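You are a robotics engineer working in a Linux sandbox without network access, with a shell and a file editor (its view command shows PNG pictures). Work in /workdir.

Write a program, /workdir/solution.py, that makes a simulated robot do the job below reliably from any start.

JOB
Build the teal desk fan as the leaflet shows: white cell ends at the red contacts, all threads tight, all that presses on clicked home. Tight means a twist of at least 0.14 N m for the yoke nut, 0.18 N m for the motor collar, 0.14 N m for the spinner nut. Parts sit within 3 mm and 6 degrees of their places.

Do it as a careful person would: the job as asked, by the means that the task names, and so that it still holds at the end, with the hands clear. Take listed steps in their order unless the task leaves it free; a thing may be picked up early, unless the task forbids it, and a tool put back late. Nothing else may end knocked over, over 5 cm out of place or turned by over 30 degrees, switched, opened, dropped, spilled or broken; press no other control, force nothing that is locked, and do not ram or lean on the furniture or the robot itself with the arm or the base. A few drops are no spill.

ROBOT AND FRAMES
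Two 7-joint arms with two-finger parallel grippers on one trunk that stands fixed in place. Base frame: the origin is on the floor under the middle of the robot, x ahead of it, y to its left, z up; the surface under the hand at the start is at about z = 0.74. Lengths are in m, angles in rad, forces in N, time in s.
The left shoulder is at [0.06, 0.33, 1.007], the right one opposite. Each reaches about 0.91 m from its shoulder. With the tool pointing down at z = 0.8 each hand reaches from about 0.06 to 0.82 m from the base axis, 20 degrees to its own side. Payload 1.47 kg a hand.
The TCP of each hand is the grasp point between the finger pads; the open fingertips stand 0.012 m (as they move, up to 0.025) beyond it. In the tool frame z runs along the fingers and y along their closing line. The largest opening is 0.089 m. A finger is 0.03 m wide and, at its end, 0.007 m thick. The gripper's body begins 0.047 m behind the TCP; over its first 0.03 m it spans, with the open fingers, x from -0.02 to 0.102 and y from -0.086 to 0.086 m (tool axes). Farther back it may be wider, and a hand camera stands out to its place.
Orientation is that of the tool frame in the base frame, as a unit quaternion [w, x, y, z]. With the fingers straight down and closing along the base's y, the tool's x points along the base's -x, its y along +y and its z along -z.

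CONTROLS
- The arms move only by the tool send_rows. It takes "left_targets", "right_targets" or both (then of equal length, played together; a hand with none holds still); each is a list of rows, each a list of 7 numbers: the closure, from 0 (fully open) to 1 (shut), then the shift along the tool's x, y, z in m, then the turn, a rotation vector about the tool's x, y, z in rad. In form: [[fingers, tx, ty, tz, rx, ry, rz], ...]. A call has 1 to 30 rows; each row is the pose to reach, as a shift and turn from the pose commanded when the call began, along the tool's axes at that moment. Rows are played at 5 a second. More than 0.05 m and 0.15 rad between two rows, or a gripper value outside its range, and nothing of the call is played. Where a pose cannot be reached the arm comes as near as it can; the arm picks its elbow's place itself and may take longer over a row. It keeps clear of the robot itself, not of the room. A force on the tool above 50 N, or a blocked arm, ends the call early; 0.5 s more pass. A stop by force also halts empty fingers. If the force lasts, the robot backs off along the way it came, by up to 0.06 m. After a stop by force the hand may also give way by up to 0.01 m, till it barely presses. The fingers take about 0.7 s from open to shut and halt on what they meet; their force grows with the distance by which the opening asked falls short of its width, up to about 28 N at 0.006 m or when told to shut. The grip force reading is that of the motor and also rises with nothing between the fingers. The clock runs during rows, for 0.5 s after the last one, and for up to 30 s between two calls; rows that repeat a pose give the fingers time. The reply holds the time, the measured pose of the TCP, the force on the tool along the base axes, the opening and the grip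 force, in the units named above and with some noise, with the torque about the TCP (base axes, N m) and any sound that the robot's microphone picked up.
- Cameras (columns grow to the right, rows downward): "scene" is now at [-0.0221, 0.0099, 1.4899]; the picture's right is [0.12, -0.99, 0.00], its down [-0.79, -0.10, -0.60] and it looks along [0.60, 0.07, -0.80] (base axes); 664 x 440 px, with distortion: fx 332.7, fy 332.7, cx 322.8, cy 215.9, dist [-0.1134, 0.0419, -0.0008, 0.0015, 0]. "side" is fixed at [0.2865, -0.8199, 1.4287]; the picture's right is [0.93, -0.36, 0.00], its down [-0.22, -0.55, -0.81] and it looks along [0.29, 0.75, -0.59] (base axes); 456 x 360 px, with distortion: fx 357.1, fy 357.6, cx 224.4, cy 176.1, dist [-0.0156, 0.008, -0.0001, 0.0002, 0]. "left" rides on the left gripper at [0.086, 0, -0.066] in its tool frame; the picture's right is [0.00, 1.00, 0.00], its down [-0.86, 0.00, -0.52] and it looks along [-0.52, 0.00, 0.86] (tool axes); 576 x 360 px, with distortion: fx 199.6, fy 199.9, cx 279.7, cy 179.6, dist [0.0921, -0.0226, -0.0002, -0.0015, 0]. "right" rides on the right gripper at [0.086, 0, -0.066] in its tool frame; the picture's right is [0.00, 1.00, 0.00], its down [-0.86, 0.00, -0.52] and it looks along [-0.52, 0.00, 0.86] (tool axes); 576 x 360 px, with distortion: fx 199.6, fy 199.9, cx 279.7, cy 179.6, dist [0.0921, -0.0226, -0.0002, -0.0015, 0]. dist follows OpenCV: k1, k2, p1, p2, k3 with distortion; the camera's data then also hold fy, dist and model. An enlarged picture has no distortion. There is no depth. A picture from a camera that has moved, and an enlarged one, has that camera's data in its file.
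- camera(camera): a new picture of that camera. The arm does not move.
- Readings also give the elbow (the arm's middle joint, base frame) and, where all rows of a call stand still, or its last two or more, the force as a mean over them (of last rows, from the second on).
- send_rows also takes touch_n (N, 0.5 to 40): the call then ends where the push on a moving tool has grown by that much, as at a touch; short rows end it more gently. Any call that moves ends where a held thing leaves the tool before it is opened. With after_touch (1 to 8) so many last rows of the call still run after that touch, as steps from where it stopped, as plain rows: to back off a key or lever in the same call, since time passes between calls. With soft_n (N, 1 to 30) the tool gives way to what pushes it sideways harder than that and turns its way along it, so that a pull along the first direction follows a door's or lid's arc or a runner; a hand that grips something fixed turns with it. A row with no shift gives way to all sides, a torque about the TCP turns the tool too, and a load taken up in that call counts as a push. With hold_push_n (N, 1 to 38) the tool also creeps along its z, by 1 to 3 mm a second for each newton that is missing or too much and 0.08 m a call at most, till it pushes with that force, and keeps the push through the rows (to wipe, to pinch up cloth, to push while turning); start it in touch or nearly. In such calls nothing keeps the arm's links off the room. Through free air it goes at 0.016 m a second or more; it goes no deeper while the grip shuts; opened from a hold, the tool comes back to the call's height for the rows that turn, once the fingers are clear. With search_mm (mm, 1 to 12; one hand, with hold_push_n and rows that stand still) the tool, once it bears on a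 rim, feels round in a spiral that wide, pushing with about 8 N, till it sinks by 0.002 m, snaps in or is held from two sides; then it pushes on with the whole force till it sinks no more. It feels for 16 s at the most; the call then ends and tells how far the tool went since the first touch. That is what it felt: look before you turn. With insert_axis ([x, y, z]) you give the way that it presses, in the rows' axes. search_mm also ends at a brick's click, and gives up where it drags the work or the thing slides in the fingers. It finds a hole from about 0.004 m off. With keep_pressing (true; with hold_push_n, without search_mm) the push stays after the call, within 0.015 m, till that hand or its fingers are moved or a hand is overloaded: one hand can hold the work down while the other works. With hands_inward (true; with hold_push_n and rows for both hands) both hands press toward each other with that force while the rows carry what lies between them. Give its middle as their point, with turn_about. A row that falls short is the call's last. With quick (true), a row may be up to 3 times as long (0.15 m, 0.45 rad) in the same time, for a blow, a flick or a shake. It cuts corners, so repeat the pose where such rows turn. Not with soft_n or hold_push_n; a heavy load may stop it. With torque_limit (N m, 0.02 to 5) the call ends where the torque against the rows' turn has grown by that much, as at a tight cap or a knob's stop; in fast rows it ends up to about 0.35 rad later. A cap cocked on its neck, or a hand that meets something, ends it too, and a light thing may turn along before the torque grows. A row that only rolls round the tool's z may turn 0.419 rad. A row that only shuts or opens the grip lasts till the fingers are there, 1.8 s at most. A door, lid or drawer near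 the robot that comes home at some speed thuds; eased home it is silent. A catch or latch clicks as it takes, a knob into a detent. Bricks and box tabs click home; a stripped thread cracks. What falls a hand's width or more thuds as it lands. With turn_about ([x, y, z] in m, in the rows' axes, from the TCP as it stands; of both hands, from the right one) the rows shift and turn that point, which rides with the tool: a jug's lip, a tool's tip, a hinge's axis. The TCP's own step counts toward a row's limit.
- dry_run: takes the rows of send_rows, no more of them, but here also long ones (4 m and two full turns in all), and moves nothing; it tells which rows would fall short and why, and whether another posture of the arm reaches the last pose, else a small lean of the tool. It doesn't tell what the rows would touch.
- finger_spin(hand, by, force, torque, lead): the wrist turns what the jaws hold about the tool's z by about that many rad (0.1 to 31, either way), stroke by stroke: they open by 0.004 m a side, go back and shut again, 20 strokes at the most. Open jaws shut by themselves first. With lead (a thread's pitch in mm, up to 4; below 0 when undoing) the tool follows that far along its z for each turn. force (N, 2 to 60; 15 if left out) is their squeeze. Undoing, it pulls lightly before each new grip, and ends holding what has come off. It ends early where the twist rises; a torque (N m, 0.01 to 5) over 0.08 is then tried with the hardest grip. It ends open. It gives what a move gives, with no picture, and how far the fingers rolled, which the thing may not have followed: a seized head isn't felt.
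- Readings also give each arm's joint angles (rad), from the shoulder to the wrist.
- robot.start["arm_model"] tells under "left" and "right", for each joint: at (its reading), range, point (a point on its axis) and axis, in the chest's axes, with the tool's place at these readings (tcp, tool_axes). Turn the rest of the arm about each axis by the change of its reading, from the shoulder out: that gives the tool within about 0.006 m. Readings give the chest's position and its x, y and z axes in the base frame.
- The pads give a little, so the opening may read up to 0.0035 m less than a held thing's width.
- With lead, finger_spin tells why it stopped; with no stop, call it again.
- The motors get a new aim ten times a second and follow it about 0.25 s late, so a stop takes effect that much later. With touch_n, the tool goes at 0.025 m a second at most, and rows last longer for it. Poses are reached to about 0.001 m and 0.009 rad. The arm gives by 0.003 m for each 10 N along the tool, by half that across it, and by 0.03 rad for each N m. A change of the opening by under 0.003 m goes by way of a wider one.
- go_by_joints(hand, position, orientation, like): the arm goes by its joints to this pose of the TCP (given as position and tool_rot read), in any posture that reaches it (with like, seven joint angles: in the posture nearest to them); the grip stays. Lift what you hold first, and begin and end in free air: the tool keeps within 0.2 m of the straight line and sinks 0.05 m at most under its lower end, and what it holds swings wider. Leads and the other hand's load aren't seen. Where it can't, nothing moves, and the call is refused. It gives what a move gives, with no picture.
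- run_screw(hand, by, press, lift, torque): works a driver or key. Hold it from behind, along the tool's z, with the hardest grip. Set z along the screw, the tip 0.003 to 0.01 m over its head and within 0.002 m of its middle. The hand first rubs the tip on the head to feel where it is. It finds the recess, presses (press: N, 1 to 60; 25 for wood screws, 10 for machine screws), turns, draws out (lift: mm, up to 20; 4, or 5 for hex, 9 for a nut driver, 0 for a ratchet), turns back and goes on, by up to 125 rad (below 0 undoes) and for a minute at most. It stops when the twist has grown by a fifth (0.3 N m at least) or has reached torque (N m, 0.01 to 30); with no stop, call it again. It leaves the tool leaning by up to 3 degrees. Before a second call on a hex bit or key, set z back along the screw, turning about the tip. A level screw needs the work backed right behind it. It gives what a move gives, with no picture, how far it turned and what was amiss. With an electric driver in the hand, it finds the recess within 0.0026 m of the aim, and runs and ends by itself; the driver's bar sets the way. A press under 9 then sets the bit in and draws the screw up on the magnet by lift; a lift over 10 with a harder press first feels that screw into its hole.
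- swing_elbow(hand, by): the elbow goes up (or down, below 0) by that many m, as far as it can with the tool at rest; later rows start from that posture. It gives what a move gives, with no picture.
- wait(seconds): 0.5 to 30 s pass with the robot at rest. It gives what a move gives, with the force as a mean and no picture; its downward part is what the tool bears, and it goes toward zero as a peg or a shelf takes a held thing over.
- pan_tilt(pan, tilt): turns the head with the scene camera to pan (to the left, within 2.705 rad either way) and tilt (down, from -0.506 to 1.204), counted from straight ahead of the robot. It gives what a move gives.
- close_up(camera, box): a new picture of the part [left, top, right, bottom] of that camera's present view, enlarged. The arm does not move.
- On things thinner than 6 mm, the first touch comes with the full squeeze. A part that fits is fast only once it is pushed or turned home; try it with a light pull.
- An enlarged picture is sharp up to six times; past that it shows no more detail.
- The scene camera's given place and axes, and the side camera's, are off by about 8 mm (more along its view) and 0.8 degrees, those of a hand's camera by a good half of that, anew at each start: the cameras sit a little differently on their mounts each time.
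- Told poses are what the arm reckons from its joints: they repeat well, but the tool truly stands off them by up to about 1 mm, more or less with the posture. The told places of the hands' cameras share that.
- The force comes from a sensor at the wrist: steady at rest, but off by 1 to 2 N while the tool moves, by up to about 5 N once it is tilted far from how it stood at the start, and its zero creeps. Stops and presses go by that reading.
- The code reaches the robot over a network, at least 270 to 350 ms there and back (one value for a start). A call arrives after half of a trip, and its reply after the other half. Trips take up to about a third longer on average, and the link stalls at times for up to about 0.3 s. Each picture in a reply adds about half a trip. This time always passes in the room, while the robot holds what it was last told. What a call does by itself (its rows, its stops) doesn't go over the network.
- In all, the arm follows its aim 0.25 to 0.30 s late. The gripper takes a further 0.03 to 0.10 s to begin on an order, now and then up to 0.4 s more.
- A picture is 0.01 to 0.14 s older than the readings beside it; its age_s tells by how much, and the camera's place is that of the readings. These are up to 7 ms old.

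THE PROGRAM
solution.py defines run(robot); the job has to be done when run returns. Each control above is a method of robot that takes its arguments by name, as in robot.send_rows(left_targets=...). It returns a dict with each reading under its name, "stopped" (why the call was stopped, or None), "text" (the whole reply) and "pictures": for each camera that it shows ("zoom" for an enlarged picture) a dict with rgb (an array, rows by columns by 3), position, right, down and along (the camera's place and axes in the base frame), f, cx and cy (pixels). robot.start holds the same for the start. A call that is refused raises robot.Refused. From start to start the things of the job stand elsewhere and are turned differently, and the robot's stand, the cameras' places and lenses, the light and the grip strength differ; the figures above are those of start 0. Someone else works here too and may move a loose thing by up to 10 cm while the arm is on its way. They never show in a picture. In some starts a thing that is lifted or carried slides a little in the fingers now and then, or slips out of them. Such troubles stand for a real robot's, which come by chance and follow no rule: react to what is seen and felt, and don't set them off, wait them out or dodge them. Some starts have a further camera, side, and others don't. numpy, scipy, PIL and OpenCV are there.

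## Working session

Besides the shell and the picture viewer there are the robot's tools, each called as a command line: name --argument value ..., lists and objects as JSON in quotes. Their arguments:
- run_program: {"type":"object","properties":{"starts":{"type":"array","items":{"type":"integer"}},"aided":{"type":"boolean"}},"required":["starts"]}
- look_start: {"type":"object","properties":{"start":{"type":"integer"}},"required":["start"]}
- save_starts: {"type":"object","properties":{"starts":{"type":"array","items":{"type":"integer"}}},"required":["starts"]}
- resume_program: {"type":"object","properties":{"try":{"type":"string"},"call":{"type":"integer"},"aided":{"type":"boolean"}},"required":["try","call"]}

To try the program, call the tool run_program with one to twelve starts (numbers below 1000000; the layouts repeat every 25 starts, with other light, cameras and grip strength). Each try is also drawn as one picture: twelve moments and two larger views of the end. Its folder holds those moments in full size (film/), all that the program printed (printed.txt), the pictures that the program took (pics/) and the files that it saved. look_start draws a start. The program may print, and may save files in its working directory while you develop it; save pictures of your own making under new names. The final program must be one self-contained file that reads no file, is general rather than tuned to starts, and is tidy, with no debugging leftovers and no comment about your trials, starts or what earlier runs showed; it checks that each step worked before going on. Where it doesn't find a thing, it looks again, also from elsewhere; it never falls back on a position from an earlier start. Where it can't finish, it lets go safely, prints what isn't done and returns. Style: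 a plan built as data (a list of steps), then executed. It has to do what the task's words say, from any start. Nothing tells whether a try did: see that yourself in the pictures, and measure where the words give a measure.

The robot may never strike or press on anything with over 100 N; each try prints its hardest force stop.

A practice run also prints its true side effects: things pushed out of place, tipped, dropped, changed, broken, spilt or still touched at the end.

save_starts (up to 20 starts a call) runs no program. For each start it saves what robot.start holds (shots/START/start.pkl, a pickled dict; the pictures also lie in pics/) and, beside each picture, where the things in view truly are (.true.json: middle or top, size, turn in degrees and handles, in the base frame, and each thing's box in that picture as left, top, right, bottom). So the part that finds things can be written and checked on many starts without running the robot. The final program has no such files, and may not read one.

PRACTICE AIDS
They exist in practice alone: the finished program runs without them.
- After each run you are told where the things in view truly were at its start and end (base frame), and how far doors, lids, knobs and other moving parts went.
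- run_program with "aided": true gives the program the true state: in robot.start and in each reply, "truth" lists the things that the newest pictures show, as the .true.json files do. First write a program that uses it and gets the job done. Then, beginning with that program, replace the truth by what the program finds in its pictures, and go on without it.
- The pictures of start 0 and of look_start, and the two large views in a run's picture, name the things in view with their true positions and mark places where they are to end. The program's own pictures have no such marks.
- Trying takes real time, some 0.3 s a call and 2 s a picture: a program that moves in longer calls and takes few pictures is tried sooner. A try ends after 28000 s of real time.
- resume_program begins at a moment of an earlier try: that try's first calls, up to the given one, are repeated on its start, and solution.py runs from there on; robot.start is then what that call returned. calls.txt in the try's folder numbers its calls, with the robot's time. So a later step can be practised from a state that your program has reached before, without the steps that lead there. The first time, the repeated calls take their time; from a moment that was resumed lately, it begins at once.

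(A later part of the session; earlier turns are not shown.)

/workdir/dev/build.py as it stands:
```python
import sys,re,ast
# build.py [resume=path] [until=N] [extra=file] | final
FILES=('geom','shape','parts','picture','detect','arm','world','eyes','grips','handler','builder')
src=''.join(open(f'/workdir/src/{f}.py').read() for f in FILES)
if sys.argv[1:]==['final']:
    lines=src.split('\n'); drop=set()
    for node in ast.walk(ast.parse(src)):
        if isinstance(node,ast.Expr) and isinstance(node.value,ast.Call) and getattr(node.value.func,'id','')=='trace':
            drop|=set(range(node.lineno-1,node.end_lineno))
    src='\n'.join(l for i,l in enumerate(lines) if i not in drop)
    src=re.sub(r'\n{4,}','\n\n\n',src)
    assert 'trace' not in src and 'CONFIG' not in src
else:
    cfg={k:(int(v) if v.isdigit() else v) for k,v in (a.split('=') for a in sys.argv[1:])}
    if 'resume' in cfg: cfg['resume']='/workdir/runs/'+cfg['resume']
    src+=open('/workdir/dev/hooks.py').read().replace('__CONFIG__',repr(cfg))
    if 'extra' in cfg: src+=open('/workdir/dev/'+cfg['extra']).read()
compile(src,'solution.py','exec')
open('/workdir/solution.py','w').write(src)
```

```bash
cd /workdir; cat src/handler.py
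```

```text
# --------------------------------------------------------------------------
# Handling: getting about, picking up, setting down
# --------------------------------------------------------------------------

SIDES = (0.0, 0.9, -0.9)


class Handler:
    def __init__(self, robot):
        self.world = World()
        self.eyes = Eyes(robot, self.world)
        self.arms = [Arm(robot, "left"), Arm(robot, "right")]
        self.site = np.array([0.41, 0.0, TABLE_Z])
        self.failed = []

    # Getting about

    @staticmethod
    def lifted(arm, T, level):
        """The pose raised to a level, and drawn in or straightened as far as the arm needs."""
        T = raised(T, max(0.0, level - T[2, 3]))
        inward, upright = (arm.shoulder - T[:3, 3]) * (1, 1, 0), rotvec(inv(T) @ tool_down(0, 0, 0, heading_of(T)))
        ways = (way for k in range(20) for way in (shifted(T, inward * 0.02 * k), T @ pose(rotvec=upright * 0.05 * k)))
        return next((way for way in ways if arm.solve(way) is not None), None)

    def passable(self, arm, start, end, need):
        """Whether the way by the joints from start to end keeps clear of everything."""
        load, but = ((arm.held.shape, arm.hold), [arm.held]) if arm.held else (None, [])
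        first, last = (self.world.room(arm, arm.links(q)[0], arm.gap, but, load, q) for q in (start, end))
        count = int(max(np.abs(end - start)[:6].max() / 0.035, abs(end[6] - start[6]) / 0.15)) + 2
        for q in np.linspace(start, end, count + 1)[1:-1]:
            for thing, distance in self.world.room(arm, arm.links(q)[0], arm.gap, but, load, q).items():
                if distance < max(0, min(need, first.get(thing, FAR) - 1.5 * MM, last.get(thing, FAR) - 1.5 * MM)):
                    return False
        return True

    def route(self, arm, goal, need):
        """Stops on a clear way to a goal that lie above its ends, as low as will do."""
        for level in (0, 0.83, 0.86, 0.89, 0.92, 0.95, 0.98, 1.02, 1.06, 1.12, 1.2):
            up, over = (self.lifted(arm, T, level) if level > T[2, 3] + 0.01 else None for T in (arm.pose, goal))
            for stops in ([over], [up], [up, over]) if level else ([],):
                if any(T is None or self.room_now(arm, T) < need for T in stops):
                    continue
                joints = [arm.joints] + [arm.solve(T) for T in stops + [goal]]
                if all(self.passable(arm, a, b, need) for a, b in zip(joints, joints[1:])):
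                    return stops + [goal]
        return None

    def way_out(self, arm, start, joints, need=8 * MM):
        """Stops, found by steps at random, that lead from start to where the arm can swing to its rest."""
        chance, ways, rest = np.random.default_rng(0), [([], start, joints)], arm.solve(arm.rest)
        if self.passable(arm, joints, rest, need):
            return []
        for _ in range(300):
            way, T, joints = ways[int(len(ways) * chance.random() ** 2)]
            size = chance.uniform(0.02, 0.12)
            stop = shifted(backed(T, size * chance.random()), size * (UP + chance.normal(size=3)) / 2)
            stop = stop @ pose(rotvec=1.5 * size * chance.normal(size=3))
            there = arm.solve(stop)
            if self.room_now(arm, stop) > max(0, min(need, self.room_now(arm, T))) and self.passable(arm, joints, there, need):
                if self.passable(arm, there, rest, need):
                    return way + [stop]
                ways.append((way + [stop], stop, there))
        if start is arm.pose:
            arm.follow(raised(arm.aim, 0.04), touch_n=10)
        raise Trouble(f"the {arm.side} arm has no clear way")

    def room_now(self, arm, T, gap=None):
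        load, but = ((arm.held.shape, arm.hold), [arm.held]) if arm.held else (None, [])
        return self.world.least_room(arm, T, gap or arm.gap, but, load)

    def draw_clear(self, arm):
        """Lifts a hand straight up from between things."""
        heights = np.arange(0, 0.14, 0.015)
        height = next((h for h in heights if self.room_now(arm, raised(arm.aim, h)) > 8 * MM), 0)
        if height:
            self.check(arm, arm.follow(raised(arm.aim, height)))

    def open_up(self, arm):
        """Opens an empty hand fully if there is room."""
        if not arm.held and arm.closure and self.room_now(arm, arm.pose, OPEN) > 8 * MM:
            arm.follow(OPEN)

    def travel(self, arm, goal):
        """Brings a hand to a pose in free air by a clear way, with the other arm out of its way."""
        for other in self.arms:
            if other is not arm and goal is not arm.rest:
                self.park(other)
        if arm.solve(goal) is None:
            raise Trouble(f"the {arm.side} arm cannot reach its next place")
        self.draw_clear(arm)
        stops = self.route(arm, goal, 0.02) or self.route(arm, goal, 0.008)
        if not stops:
            stops = self.way_out(arm, arm.pose, arm.joints) + [arm.rest]
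            stops += [] if goal is arm.rest else self.way_out(arm, goal, arm.solve(goal))[::-1] + [goal]
        for T in stops:
            self.check(arm, arm.swing(T))
        self.open_up(arm)

    def park(self, arm):
        if norm(arm.pose[:3, 3] - arm.rest[:3, 3]) > 0.02:
            self.travel(arm, arm.rest)

    def park_both(self):
        for arm in self.arms:
            self.park(arm)

    @staticmethod
    def check_hold(arm, reply):
        """Raises Trouble if the part has left the hand."""
        if arm.held and (arm.gap < arm.width - 4.5 * MM or "left the tool" in str(reply["stopped"])):
            part, arm.held = arm.held, None
            part.lose(arm.pose[:3, 3])
            raise Trouble(f"the {part.name} has slipped out of the fingers")

    def check(self, arm, reply):
        """Raises Trouble if the part has left the hand or a move was cut short."""
        self.check_hold(arm, reply)
        if reply["stopped"]:
            raise Trouble(f"the {arm.side} arm was stopped: {reply['stopped']}")

    # The hand cameras

    def calibrate(self, arm, part):
        pictures = []
        self.park(next(other for other in self.arms if other is not arm))
        toward = math.atan2(*(part.middle - arm.shoulder)[1::-1])
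        for roll, ahead, aside in ((-2.4, 0.05, 0.0), (-0.8, 0.02, 0.05), (0.8, 0.07, -0.05), (2.4, 0.03, 0.0)):
            T = tool_down(*part.middle[:2], TABLE_Z + 0.14, toward + roll * arm.sign) @ pose((ahead - 0.05, aside, 0))
            views = (self.lifted(arm, T, TABLE_Z + height) for height in (0.14, 0.17, 0.2))
            T = next((T for T in views if T is not None and self.world.least_room(arm, T, OPEN) > 0.015), None)
            if T is not None:
                self.travel(arm, T)
                pictures.append(arm.photo(bounds(part.shape, part.pose, part.doubt + 0.015)))
        self.eyes.calibrate(arm, part, pictures)
        self.eyes.glance(arm.photo(), self.world.seen_from_afar())

    # Picking up

    def reachable(self, parts, grasps):
        """Those of grasps(arm, part) that an arm can reach, whatever stands in their way, unless they failed twice."""
        for arm, part in itertools.product(self.arms, parts):
            for grasp in grasps(arm, part) if arm.sign * part.middle[1] > -0.14 and arm.calibrated else ():
                joints = arm.solve(grasp.tool)
                lookout = None if joints is None else arm.solve(grasp.lookout)
                if lookout is not None and abs(joints[6] - lookout[6]) < 1 and grasp.width + grasp.slack < OPEN:
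                    grasp.cost += 0.1 * joints[6] ** 2 + 0.3 * abs(joints[4]) + 5 * max(0, 0.8 - joints[3])
                    failures = sum(grasp.resemblance(other) for other in self.failed)
                    grasp.cost += 2 * norm(grasp.tool[:2, 3] - arm.shoulder[:2]) + 4 * failures
                    if failures < 2:
                        yield grasp

    def hindrances(self, grasp):
        """What is in the way of a grasp; sets how far the fingers open for it, and adds the cost of a tight fit."""
        arm, part, movable = grasp.arm, grasp.part, set(self.world.loose()) - {grasp.part}
        for spare, need, cost in ((8, 2, 0.0), (4, 2, 0.5), (2.2, 2, 1.5), (1.5, -0.5, 6.0)):
            grasp.gap, least = min(OPEN, grasp.width + grasp.slack + 2 * spare * MM), {}
            stops = [(backed(grasp.tool, back), grasp.gap) for back in (0, 0.025, 0.05)]
            for stop in stops + [(grasp.lookout, OPEN), (raised(grasp.tool, 0.02), grasp.width, [part])]:
                for thing, distance in self.world.room(arm, *stop).items():
                    if thing in self.world.kit(part):
                        distance += thing.doubt + 2 * MM
                    if thing or distance < 2 * MM:
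                        least[thing] = min(least.get(thing, FAR), distance if thing else -FAR)
                blocking = {thing for thing, distance in least.items() if distance < need * MM}
                if not blocking <= movable:
                    break
            if not blocking:
                grasp.cost += cost + 1.5 * ramp(min([FAR] + [least[thing] for thing in least if thing is not part]), 0.015, 0)
                break
        return blocking

    def best_grasp(self, grasps):
        best = None
        for grasp in sorted(grasps, key=lambda grasp: grasp.cost):
            if best and grasp.cost >= best.cost:
                break
            if not self.hindrances(grasp) and (not best or grasp.cost < best.cost):
                best = grasp
        return best

    def look_at(self, arm, part):
        """Measures a loose part from where the hand is."""
        picture = arm.photo(bounds(part.shape, part.pose, part.doubt + 0.035))
        if not part.fallen:
            radius = 1.5 * part.doubt + 8 * MM
            sight = self.eyes.spot(part, picture, radius)
            if (part.unsure or sight.score < LIKELY) and not part.aslant:
                sight = self.eyes.spot(part, picture, radius + 8 * MM, any_way=True)
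            if sight.score < LIKELY and sight.agreement * sight.share < 0.65:
                part.dismiss()
                raise Trouble(f"the {part.name} is not where it was seen")
            self.eyes.settle(part, sight.pose)
            part.aslant = part.shape is CELL and self.world.on_rack(part.pose)
        self.eyes.glance(picture, self.world.seen_from_afar())
        if part.aslant:
            here = arm.aim
            aside = max((here @ pose((0, 0.05 * k, -0.01)) for k in BOTH), key=lambda T: self.world.least_room(arm, T, OPEN))
            self.check(arm, arm.follow(aside))
            sight = self.eyes.triangulate(part, [picture, arm.photo(bounds(part.shape, part.pose, 0.02))])
            self.check(arm, arm.follow(here))
            part.pose, part.doubt = sight.pose, 0.0
            if part.fallen and sight.score + sight.agreement < CONVINCING - 0.25:
                part.dismiss()
                raise Trouble(f"the {part.name} does not lie as it seemed to")

    def pick(self, options):
        """Picks a part up by the best of the grasps that options() gives, as seen from close by."""
        grasp = self.best_grasp(options())
        for _ in range(4):
            if grasp is None:
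                return None
            arm, part, lookout = grasp.arm, grasp.part, grasp.lookout
            self.failed.append(grasp)
            self.travel(arm, lookout)
            self.look_at(arm, part)
            self.failed.pop()
            grasps = list(options())
            for other in grasps:
                turn = norm(rotvec(inv(lookout) @ other.tool))
                other.near = other.arm is arm and other.part is part and turn < 0.5 and norm((other.lookout - lookout)[:3, 3]) < 0.04
                other.cost += turn if other.near else 3
            grasp = self.best_grasp(grasps)
            if grasp and grasp.near:
                self.failed.append(grasp)
                self.take(grasp)
                self.failed.pop()
                self.check(arm, arm.follow(raised(arm.aim, 0.025)))
                return arm
        return None

    def last_look(self, grasp):
        """Draws back and raises Trouble unless the part lies between the fingers as it is thought to."""
        arm, part = grasp.arm, grasp.part
        picture = arm.photo(bounds(part.shape, part.pose, 0.015))
        view = self.eyes.among_others(part, picture)
        sight = fit(part.shape, [view], part.pose, on_level(part.shape, 2 * MM, 0.02, part.pose), 2 * MM)
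        trace("last look", part.name, sight.agreement, sight.share, sight.values * 1000, sight, view, part.shape)
        same = sight.agreement > 0.3
        if part.unsure and not part.aslant:
            other = self.eyes.spot(part, picture, 0.01, any_way=True)
            alike = other.pose[:3, 2] @ part.pose[:3, 2]
            if other.score > LIKELY and (abs(alike) if part.shape is WEIGHT else alike) < 0.9:
                part.pose, same = other.pose, False
        if not same:
            arm.follow(grasp.lookout, OPEN)
            part.doubt = 0.03
            raise Trouble(f"the {part.name} is no longer under the hand as it seemed to be")

    def take(self, grasp):
        """Brings the fingers down round a part and shuts them."""
        arm, part = grasp.arm, grasp.part
        stopped = arm.follow(grasp.gap, backed(grasp.tool, grasp.depth + 8 * MM), touch_n=7)["stopped"]
        if not stopped:
            self.last_look(grasp)
            stopped = arm.follow(grasp.tool, touch_n=7)["stopped"] or arm.follow(0.0)["stopped"]
        trace("shut", part.name, arm.gap * 1000, grasp.width * 1000, arm.force, stopped)
        if stopped or not -4 * MM < arm.gap - grasp.width < grasp.slack + 1.5 * MM:
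            arm.follow(grasp.gap, grasp.lookout, OPEN)
            part.doubt, part.unsure = 0.01, True
            raise Trouble(f"the fingers did not get the {part.name}")
        arm.held, arm.hold, arm.width = part, inv(arm.pose) @ grasp.tool @ grasp.hold, grasp.width
        arm.hold[1, 3] = grasp.hold[1, 3]
        part.unsure, part.aslant, part.fallen = part.fallen or toppled(part.pose), False, False
        part.cones = part.mistaken = ()

    def feel(self, arm):
        """Looks how the part sits in the fingers: as it was taken, unless it has clearly slid, turned or swung."""
        part, shape = arm.held, arm.held.shape
        picture = arm.photo(bounds(shape, arm.pose @ arm.hold, 12 * MM))
        T, pads = arm.pose @ arm.hold, arm.pose @ pose((0, 0, fingertip(arm.width) - 5 * MM))
        spin, upright = 0.004 * bool(shape.period), flat(*pads[:3, 3], heading_of(pads))
        lower = raised(T, -2.5 * MM)
        sights = [(0.0, fit(shape, [picture], T, (2 * MM, 0.6 * MM, 0.3 * MM, 0.001, 0.003, spin), 2 * MM, pads)),
                  (0.12, fit_widely(shape, picture, lower, (0.3 * MM, 0.6 * MM, 2.5 * MM, 0.001, 0.003, spin), upright)),
                  (0.33, fit_widely(shape, picture, lower, (2 * MM, 0.6 * MM, 2 * MM, 0.002, 0.08, 2 * spin), pads))]
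        if shape in HELD_BY_A_ROUND:
            sights.append((0.18, fit_widely(shape, picture, T, (2 * MM, 0.6 * MM, 2 * MM, 0.002, 0.003, 0.05), pads)))
        ratings = [(sight.agreement > AGREED) * (sight.agreement - handicap) for handicap, sight in sights]
        sight = sights[np.argmax(ratings)][1]
        trace("held", part.name, ("firm", "SUNK", "SWUNG", "TURNED")[np.argmax(ratings)], *(one.agreement for _, one in sights),
              twist(inv(pads) @ sight.pose @ inv(T) @ pads) * 1000, sight, picture, shape)
        if sight.agreement > AGREED:
            arm.hold = inv(arm.pose) @ sight.pose
        if shape is DRUM:
            picture.screen(DRUM, sight.pose)
            spokes = fit_widely(SPOKES, picture, sight.pose, on_level(SPOKES, 0.3 * MM, 0.04), sight.pose)
            trace("spokes", spokes.agreement, math.degrees(spokes.values[5]))
            arm.hold = arm.hold @ flat(yaw=spokes.values[5] * (spokes.agreement > AGREED))

    # Finding what is lost

    def two_views(self, centre, radius, side):
        """Two pictures of a place, from above and a hand's width apart; none if no hand can get there."""
        for arm in sorted((arm for arm in self.arms if arm.calibrated), key=lambda arm: norm(arm.shoulder - centre)):
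            toward = math.atan2(*(centre - arm.shoulder)[1::-1])
            for turn, height, lean in itertools.product((side, 0), radius + np.array([0.14, 0.18, 0.22, 0.28]), (0.45, 0.65, 0.9)):
                T = tool_down(*centre, toward + turn, lean)
                T = shifted(T, -T[:3, :3] @ (arm.mount[:3, 3] + arm.mount[:3, 2] * height))
                first, second = (T @ pose((0, 0.045 * k, 0)) for k in BOTH)
                room = min(self.world.least_room(arm, at, OPEN) for at in (first, T, second))
                if room > 0.015 and self.route(arm, first, 0.008):
                    region = np.vstack([grid(centre + UP * rise, radius + 0.02, radius / 3) for rise in (0, 0.05)])
                    self.travel(arm, first)
                    picture = arm.photo(region)
                    self.check(arm, arm.follow(second))
                    return [picture, arm.photo(region)]
        return []

    def leads(self, part):
        """Where a lost part may be, the likeliest first: each a centre, a radius, a side to look from and a cone."""
        shape, floor = part.shape, self.world.places(0.01, 0.2)
        large = [other.middle for other in self.world.standing([self.world.leaflet]) if other.shape.radius > 0.065]
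        near = max(large, key=lambda middle: middle[2], default=self.site) if part.last_seen is None else part.last_seen
        everywhere = np.vstack([floor + UP * shape.middle[2], self.world.nooks(shape, floor, 0.01)])
        changed = [(cone.within(everywhere), cone) for cone in part.cones]
        changed = sorted((item for item in changed if len(item[0])), key=lambda item: norm((item[0].mean(0) - near)[:2]))
        self.park_both()
        side, seen = SIDES[part.searches % len(SIDES)], []
        sights = self.eyes.candidates(part, self.eyes.overview(), self.world.places(1.5 * coarseness(shape)))[:3]
        trace("candidates", part.name, [(round(sight.score, 2), apply(sight.pose, shape.middle)) for sight in sights])
        sights = [(sight.score, (apply(sight.pose, shape.middle), 0.03 + shape.radius, side, Cone())) for sight in sights]
        yield from (lead for value, lead in sights if value > 0.75)
        for each_side, (places, cone) in itertools.product(SIDES, changed):
            radius = max(norm(np.ptp(places[:, :2], axis=0)) / 2, shape.radius) + 0.015
            yield (places.min(0) + places.max(0)) / 2, radius, each_side, cone
        yield from (lead for value, lead in sights if 0.5 < value <= 0.75)
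        for places in ([near], large, self.world.places(0.17, 0.17) + (0.07, 0.07, 0)):
            for place in sorted(places, key=lambda place: norm(place - near)):
                if all(norm((place - other)[:2]) > 0.04 for other in seen):
                    seen.append(place)
                    yield np.r_[place[:2], TABLE_Z], 0.12, side, Cone()

    def find(self, part):
        """Looks for a lost part, from afar and then from close by."""
        if not any(arm.calibrated for arm in self.arms):
            return self.eyes.survey()
        for centre, radius, side, cone in self.leads(part):
            pictures = self.two_views(centre, min(radius, 0.16), side)
            trace("VIEWS", part.name, centre, radius, cone, pictures)
            if pictures:
                self.eyes.glance(pictures[0], [other for other in self.world.loose() if not other.fallen], 0.025)
                if any(look(part, pictures, centre, radius, cone) for look in (self.eyes.on_mat, self.eyes.on_things)):
                    return

    # Setting down

    def let_go(self, arm, T, spare=5 * MM):
        """Opens the fingers a little and draws them off the part, which is left at T."""
        part, arm.held = arm.held, None
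        part.pose, part.doubt, part.pixel = T, 0.0, None
        back = fingertip(arm.width) - apply(arm.hold, part.shape.corners)[:, 2].min() + 0.025
        self.check(arm, arm.follow(min(OPEN, max(arm.width, arm.gap) + 2 * spare), backed(arm.aim, back)))
        self.open_up(arm)

    @staticmethod
    def releasing(arm, T):
        """The tool pose from which the held part comes to rest at T.

        A leaning hand that cannot come low enough leans less, and the part tips the rest of the way by itself.
        """
        shape, upright, ways = arm.held.shape, -np.sign(lean_of(T @ inv(arm.hold))), []
        middle = apply(arm.hold, shape.middle)
        for tip in range(0, 25, 3):
            tool = T @ inv(arm.hold) @ pose(middle, (0, upright * math.radians(tip), 0)) @ pose(-middle)
            tool = raised(tool, lowest(shape, T) - lowest(shape, tool @ arm.hold))
            low = min(hand_corners(tool, gap)[:, 2].min() for gap in (arm.width, min(OPEN, arm.width + 0.01)))
            drop = max(0.0, TABLE_Z + MM - low)
            ways.append((drop + 0.02 * MM * tip ** 2, raised(tool, drop)))
            if not drop:
                break
        return min(ways, key=lambda way: way[0])[1]

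    def set_down(self, arm, T):
        """Sets what the hand holds on the bench at T."""
        self.travel(arm, raised(self.releasing(arm, T), 0.025))
        self.feel(arm)
        tool = self.releasing(arm, T)
        if not arm.follow(raised(tool, 0.02), raised(tool, 5 * MM), touch_n=6)["stopped"]:
            arm.follow(raised(tool, -7 * MM), touch_n=3, step=3 * MM)
        trace("set down", (arm.pose - tool)[:3, 3] * 1000, arm.force)
        part = arm.held
        if (arm.pose - tool)[2, 3] > 4.5 * MM:
            self.world.taken.append(T[:3, 3])
            self.check(arm, arm.follow(raised(tool, 0.04)))
            raise Trouble(f"something lies under the {part.name}")
        self.let_go(arm, T)
        part.unsure |= toppled(T)
        part.doubt = 0.012 if part.unsure else 3 * MM

    def handy(self, part, T):
        """Whether a hand could take the part that is now held again from T, to fit it or to stand it up."""
        part.pose, part.doubt = T, 5 * MM
        grasps = righting_grasps if toppled(T) else functools.partial(named_grasps, grips=FITTING_GRIPS[part.shape])
        return any(not self.hindrances(grasp) for grasp in self.reachable([part], grasps))

    def resting_place(self, arm, rest=None):
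        """A free place on the bench for what the hand holds, lying like rest, from which a hand can take it again."""
        part = arm.held
        if rest is None:
            rest = arm.pose @ arm.hold
            rest = rest if toppled(rest) and part.shape is not CELL else np.eye(4)
        rest = grounded(part.shape, rest)
        places = self.world.places(0.02)
        reach = np.linalg.norm(places[:, :2] - arm.shoulder[:2], axis=1)
        radius = np.linalg.norm(apply(rest, part.shape.corners)[:, :2], axis=1).max()
        free = self.world.free_floor(places, [part]) - radius
        off_site = np.linalg.norm(places - self.site, axis=1) - radius
        cost = np.abs(reach - 0.5) + 4 * np.maximum(0, 0.07 - free) + 3 * np.maximum(0, 0.2 - off_site)
        cost += 0.3 * np.linalg.norm(places - arm.pose[:3, 3], axis=1) + np.maximum(0, -arm.sign * places[:, 1])
        cost += np.maximum(0, np.abs(places[:, 1]) - 0.35)
        usable = (free > 0.02) & (off_site > 0.12) & (reach > 0.33) & (reach < 0.68)
        heading = heading_of(rest @ inv(arm.hold))
        for place in places[usable][np.argsort(cost[usable])][:200:2]:
            toward = math.atan2(*(place - arm.shoulder)[1::-1])
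            for turn in (0, 0.5, -0.5, 1.2, -1.2, 2.0, -2.0, 2.7, -2.7):
                T = flat(*place, toward + turn - heading) @ rest
                tool = self.releasing(arm, T)
                rooms = (self.world.room(arm, at, OPEN, [part]) for at in (tool, raised(tool, 0.02), backed(tool, 0.06)))
                clear = all(distance > (0.015 if thing else 0) for room in rooms for thing, distance in room.items())
                if clear and self.handy(part, T):
                    return T
        raise Trouble(f"there is no free place for the {part.name}")

    def stand_up(self, part):
        """Turns a toppled part back by a quarter turn, if a hand can get at it for that."""
        arm = self.pick(lambda: self.reachable([part], righting_grasps))
        if arm:
            lean = max(RIGHTING_LEANS, key=lambda lean: abs(lean - lean_of(arm.pose)))
            rest = tool_down(0, 0, 0, 0, lean) @ arm.hold
            self.set_down(arm, self.resting_place(arm, rest if toppled(rest) else np.eye(4)))
        return arm

    def fetch(self, part, depth=0):
        """Brings a part that is too far off or hemmed in to a free place, after whatever is in the way."""
        def options(awkward=True):
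            return self.reachable([part], functools.partial(fetching_grasps, awkward=awkward))

        arm = self.pick(functools.partial(options, awkward=False))
        if not arm:
            self.park_both()
            self.eyes.check_leaflet()
            arm = self.pick(options)
        if arm:
            return self.set_down(arm, self.resting_place(arm))
        loose = set(self.world.loose()) - {part}
        blocking = [things for things in map(self.hindrances, sorted(options(), key=lambda grasp: grasp.cost)) if things <= loose]
        if not blocking or depth > 1:
            if part.fallen:
                part.dismiss()
            raise Trouble(f"the {part.name} cannot be reached")
        for other in min(blocking, key=len):
            self.fetch(other, depth + 1)
```

```bash
cd /workdir; cat src/grips.py; grep -n "YOKE" -A6 src/parts.py | head -40
```

```text
# --------------------------------------------------------------------------
# Ways to take hold of the parts
# --------------------------------------------------------------------------

@dataclass(frozen=True)
class Grip:
    """The fingers close on width round the place at, their tips as low as tip (mm, in the part's frame).

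    turns are the sides (degrees) on which the hand's camera may be.
    """
    width: float
    tip: float
    turns: tuple = (0,)
    at: tuple = (0, 0)
    cost: float = 0.0

    def tool(self, turn, lean=0.0):
        """The tool's pose in the part's frame."""
        heel = 11.5 * np.clip(lean / 0.6, -1, 1)
        height = self.tip + (15.5 - abs(heel)) * abs(math.sin(lean))
        tips = tool_down(self.at[0] * MM, self.at[1] * MM, height * MM, math.radians(turn), lean)
        return tips @ pose((heel * MM, 0, -fingertip(self.width * MM)))


EVERY_SIDE = tuple(range(0, 360, 15))

FITTING_GRIPS = {
    BASE: [Grip(73.3, 12.5, (90, 270), (0, -4))],
    WEIGHT: [Grip(64, 10.5, (0,)), Grip(12, 12, (90,), cost=0.5)],
    CELL: [Grip(18.4, 3.5, (0, 180))],
    BOARD: [Grip(49.7, 15, (90,)), Grip(21.2, 7, (0,), cost=1.0)],
    SHELL: [Grip(8, 33.5, EVERY_SIDE, (0, 14))],
    KNOB: [Grip(20, 3)],
    YOKE: [Grip(8, 68, (90, 270), (76, 0))],
    NUT: [Grip(30, 5)],
    DRUM: [Grip(38, 7, (90,)), Grip(38, 7, (60, 75, 105, 120), cost=0.5), Grip(38, 7, (0, 30, 150), cost=1.0)],
    CLIP: [Grip(31, 4, (0, 180), (6, 0))],
    MOTOR: [Grip(22, 17.5, (90,))],
    COLLAR: [Grip(46.3, 4)],
    IMPELLER: [Grip(26, 12.7, (0, 18, 36, 54))],
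    SPINNER: [Grip(22.4, 2.5)],
    GRILLE: [Grip(42.2, 25)],
    CAP: [Grip(38, 8.2)],
}

FETCHING_GRIPS = {
    **FITTING_GRIPS,
    WEIGHT: [Grip(12, 3, (90,)), Grip(64, 3, (0,), cost=0.3), Grip(12, 3, (90,), (0, -18), 3.0)],
    CELL: [Grip(18.4, tip, (0, 180), (x, 0), abs(x) / 20 + tip / 5) for x in (0, -12, 12, -24, 24) for tip in (3.5, 6.5)],
    BOARD: [Grip(49.7, 12, (90,)), Grip(21.2, 3, (0,)), Grip(5.9, 20, EVERY_SIDE[::2], (22, 0), 2.0)],
    YOKE: [Grip(8, 55, (90, 270), (76, 0)), Grip(26, 55, (0, 180), (76, 0), cost=0.3)],
    DRUM: [Grip(38, 6, EVERY_SIDE[:12])],
    CLIP: [Grip(12.8, 2.5, (90,)), Grip(31, 2.5, (0,)), Grip(12.8, 2.5, (90,), (0, -8), 3.0)],
    MOTOR: [Grip(22, 4, (90,)), Grip(28, 4, (0, 15, 30, 150, 165)), Grip(5.9, 38, EVERY_SIDE[:12:2], cost=2.0)],
    CAP: [Grip(38, 2.5)],
}

LEANS = np.radians((-33, -24, -14, 0, 15, 26, 33, 38, 42, 46, 50, 53, 56, 59, 62))
SKEWS = (-45, -38, -30, -22, -15, -7, 0, 7, 15, 22, 30, 38, 45)
RIGHTING_LEANS = np.radians((-33, 57))
HELD_BY_A_ROUND = (BOARD, SHELL, DRUM, IMPELLER)
HANDLES = {YOKE: (1, 2), BOARD: (0, 1, 4, 5), MOTOR: (0, 2), COLLAR: (1,)}


@dataclass
class Grasp:
    """hold is the part's pose in the tool's frame. The fingers may meet it up to slack sooner than at width."""
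    arm: Arm
    part: Part
    tool: np.ndarray
    hold: np.ndarray
    width: float
    cost: float
    slack: float = 0.0
    gap: float = OPEN
    near: bool = False

    @property
    def depth(self):
        """How far the hand must draw back for its fingertips to be clear of the part."""
        return fingertip(self.width) - apply(self.hold, self.part.shape.corners)[:, 2].min()

    def resemblance(self, other):
        """1 for much the same grasp, a half if only the fingers come to the same places, else 0."""
        if other.part is not self.part:
            return 0
        turns = (norm(rotvec(inv(self.tool @ flat(yaw=yaw)) @ other.tool)) for yaw in (0, math.pi))
        same, mirrored = (turn + 30 * norm((self.tool - other.tool)[:3, 3]) < 0.7 for turn in turns)
        return 1 if same and other.arm is self.arm else 0.5 * (same or mirrored)

    @property
    def lookout(self):
        return backed(self.tool, max(self.depth + 0.035, 0.9 * self.part.shape.radius + 0.01))


def named_grasps(arm, part, grips, leans=(0.0,), skews=(0,)):
    """The grasps that grips stand for. With a skew (degrees) the closing fingers turn the part into line."""
    for grip, lean, skew in itertools.product(grips, leans, skews):
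        if abs(skew) > 7 and not 8 < grip.width < 25:
            continue
        slack = 0.7 * MM * abs(skew) if part.shape.period else 0.0
        for turn in grip.turns:
            tool, hold = grip.tool(turn + skew, lean), inv(grip.tool(turn, lean))
            for T in likenesses(part.shape, part.pose):
                yield Grasp(arm, part, T @ tool, hold, grip.width * MM, grip.cost + max(2 * lean, -4 * lean) + abs(skew) / 10, slack)


def toppled_grasps(arm, part, leans, skews=(0,)):
    """Grasps whose closing line is the axis about which the part has fallen over, or askew to that (degrees)."""
    top, shape = part.pose[:3, 2], part.shape
    if shape.period:
        lines = [line * k for line in part.pose[:3, :2].T for k in BOTH if abs(line[2]) < 0.72]
    elif abs(top[2]) < 0.9:
        lines = [np.cross(top, UP) / norm(top[:2]) * k for k in BOTH]
    else:
        lines = [T[:3, 0] for T in likenesses(shape, part.pose)]
    handles = [shape.solids[k] for k in HANDLES.get(shape, (0,))]
    for solid, line, lean, skew in itertools.product(handles, lines, leans, skews):
        slant = pose(rotvec=(0 if skew else math.asin(line[2]), 0, 0))
        frame = flat(yaw=math.atan2(-line[0], line[1]) + math.radians(skew)) @ slant
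        whole = apply(inv(frame) @ part.pose, shape.corners)
        corners = whole if skew else apply(inv(frame) @ part.pose, solid.corners)
        (x, y, z), (_, span, height) = (corners.min(0) + corners.max(0)) / 2, np.ptp(corners, axis=0)
        width = min(span, *np.ptp(solid.corners, axis=0)) if skew else span
        floor, shallow = whole[:, 2].min(), [(7 - height / 2 / MM, 2.5)] * (part.fallen and bool(shape.period))
        for depth, cost in [(12, 0.0), (3, 1.0)] + shallow:
            grip = Grip(width / MM, max(2.5, (z - floor) / MM - depth))
            tool = frame @ flat(x, y, floor) @ grip.tool(0, lean)
            cost += abs(lean) + abs(line[2]) + 2 * bool(skew) + 2 * (width < 7 * MM)
            if not skew or solid is handles[0]:
                yield Grasp(arm, part, tool, inv(tool) @ part.pose, width, cost, span - width)


def righting_grasps(arm, part):
    """Grasps with which a toppled part can be turned back by a quarter turn."""
    for grasp in toppled_grasps(arm, part, RIGHTING_LEANS) if toppled(part.pose) else ():
        grasp.cost += 2 * (lean_of(grasp.tool) < 0)
        if grasp.tool[:3, 2] @ part.pose[:3, 2] < 0 or part.pose[2, 2] < -0.8:
            yield grasp
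        elif part.shape is WEIGHT:
            yield replace(grasp, hold=grasp.hold @ pose(2 * WEIGHT.middle, (0, math.pi, 0)))


def fetching_grasps(arm, part, awkward):
    """Grasps by which a part can be moved. The awkward ones are askew, or near an edge of the fingers."""
    grasps = []
    if not toppled(part.pose):
        skews = (0,) if not awkward else SKEWS if part.shape.period else (0, -7, 7)
        grasps += named_grasps(arm, part, FETCHING_GRIPS[part.shape], LEANS, skews)
    if toppled(part.pose) or awkward and part.fallen and part.shape in TOPPLED:
        grasps += toppled_grasps(arm, part, LEANS, (0, 90, -25, 25, -55, 55) if awkward else (0,))
    shifts = [pose((11 * MM * k, 0, 0)) for k in BOTH if awkward]
    return grasps + [replace(grasp, tool=grasp.tool @ shift, hold=inv(shift) @ grasp.hold, cost=grasp.cost + 1)
                     for grasp in grasps if abs(lean_of(grasp.tool)) < 0.01 for shift in shifts]
48:YOKE = Shape(
49-    180,
50-    Solid(oblong(144, 26), 0, 5.6, "light", [oblong(18.8, 18.8)], side=0.3),
51-    *(Solid(oblong(8, 26, 76 * k), 0, 94.3, "light", top=0.2) for k in BOTH),
52-    *(Solid(oblong(8, 7.67, 76 * k, 9.165 * i), 94.3, 109, "light", top=0.3, foot=0) for k in BOTH for i in BOTH),
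53-    *(Solid(oblong(8, 5.7, 76 * k, 10.15 * i), 109, 111, "light", side=0, foot=0) for k in BOTH for i in BOTH))
54-
--
130:    YOKE: [(90, 0)],
131-    NUT: [(90, 0), (180, 0)],
132-    CLIP: [(0, 90), (90, 0), (180, 0)],
133-    MOTOR: [(0, 90), (90, 0), (0, 104), (108, 0)],
134-    COLLAR: [(90, 0), (180, 0)],
135-    SPINNER: [(90, 0), (180, 0)],
136-    CAP: [(90, 0), (180, 0)],
```

```bash
cd /workdir/dev; python build.py final; cp ../solution.py /workdir/v/final_1040.py; wc -l ../solution.py; python -m pyflakes ../solution.py 2>&1 | head; grep -n "refusal\|traceback" ../solution.py; python build.py
```

```text
2686 ../solution.py
python3.13: No module named pyflakes
1195:        except self.robot.Refused as refusal:
```

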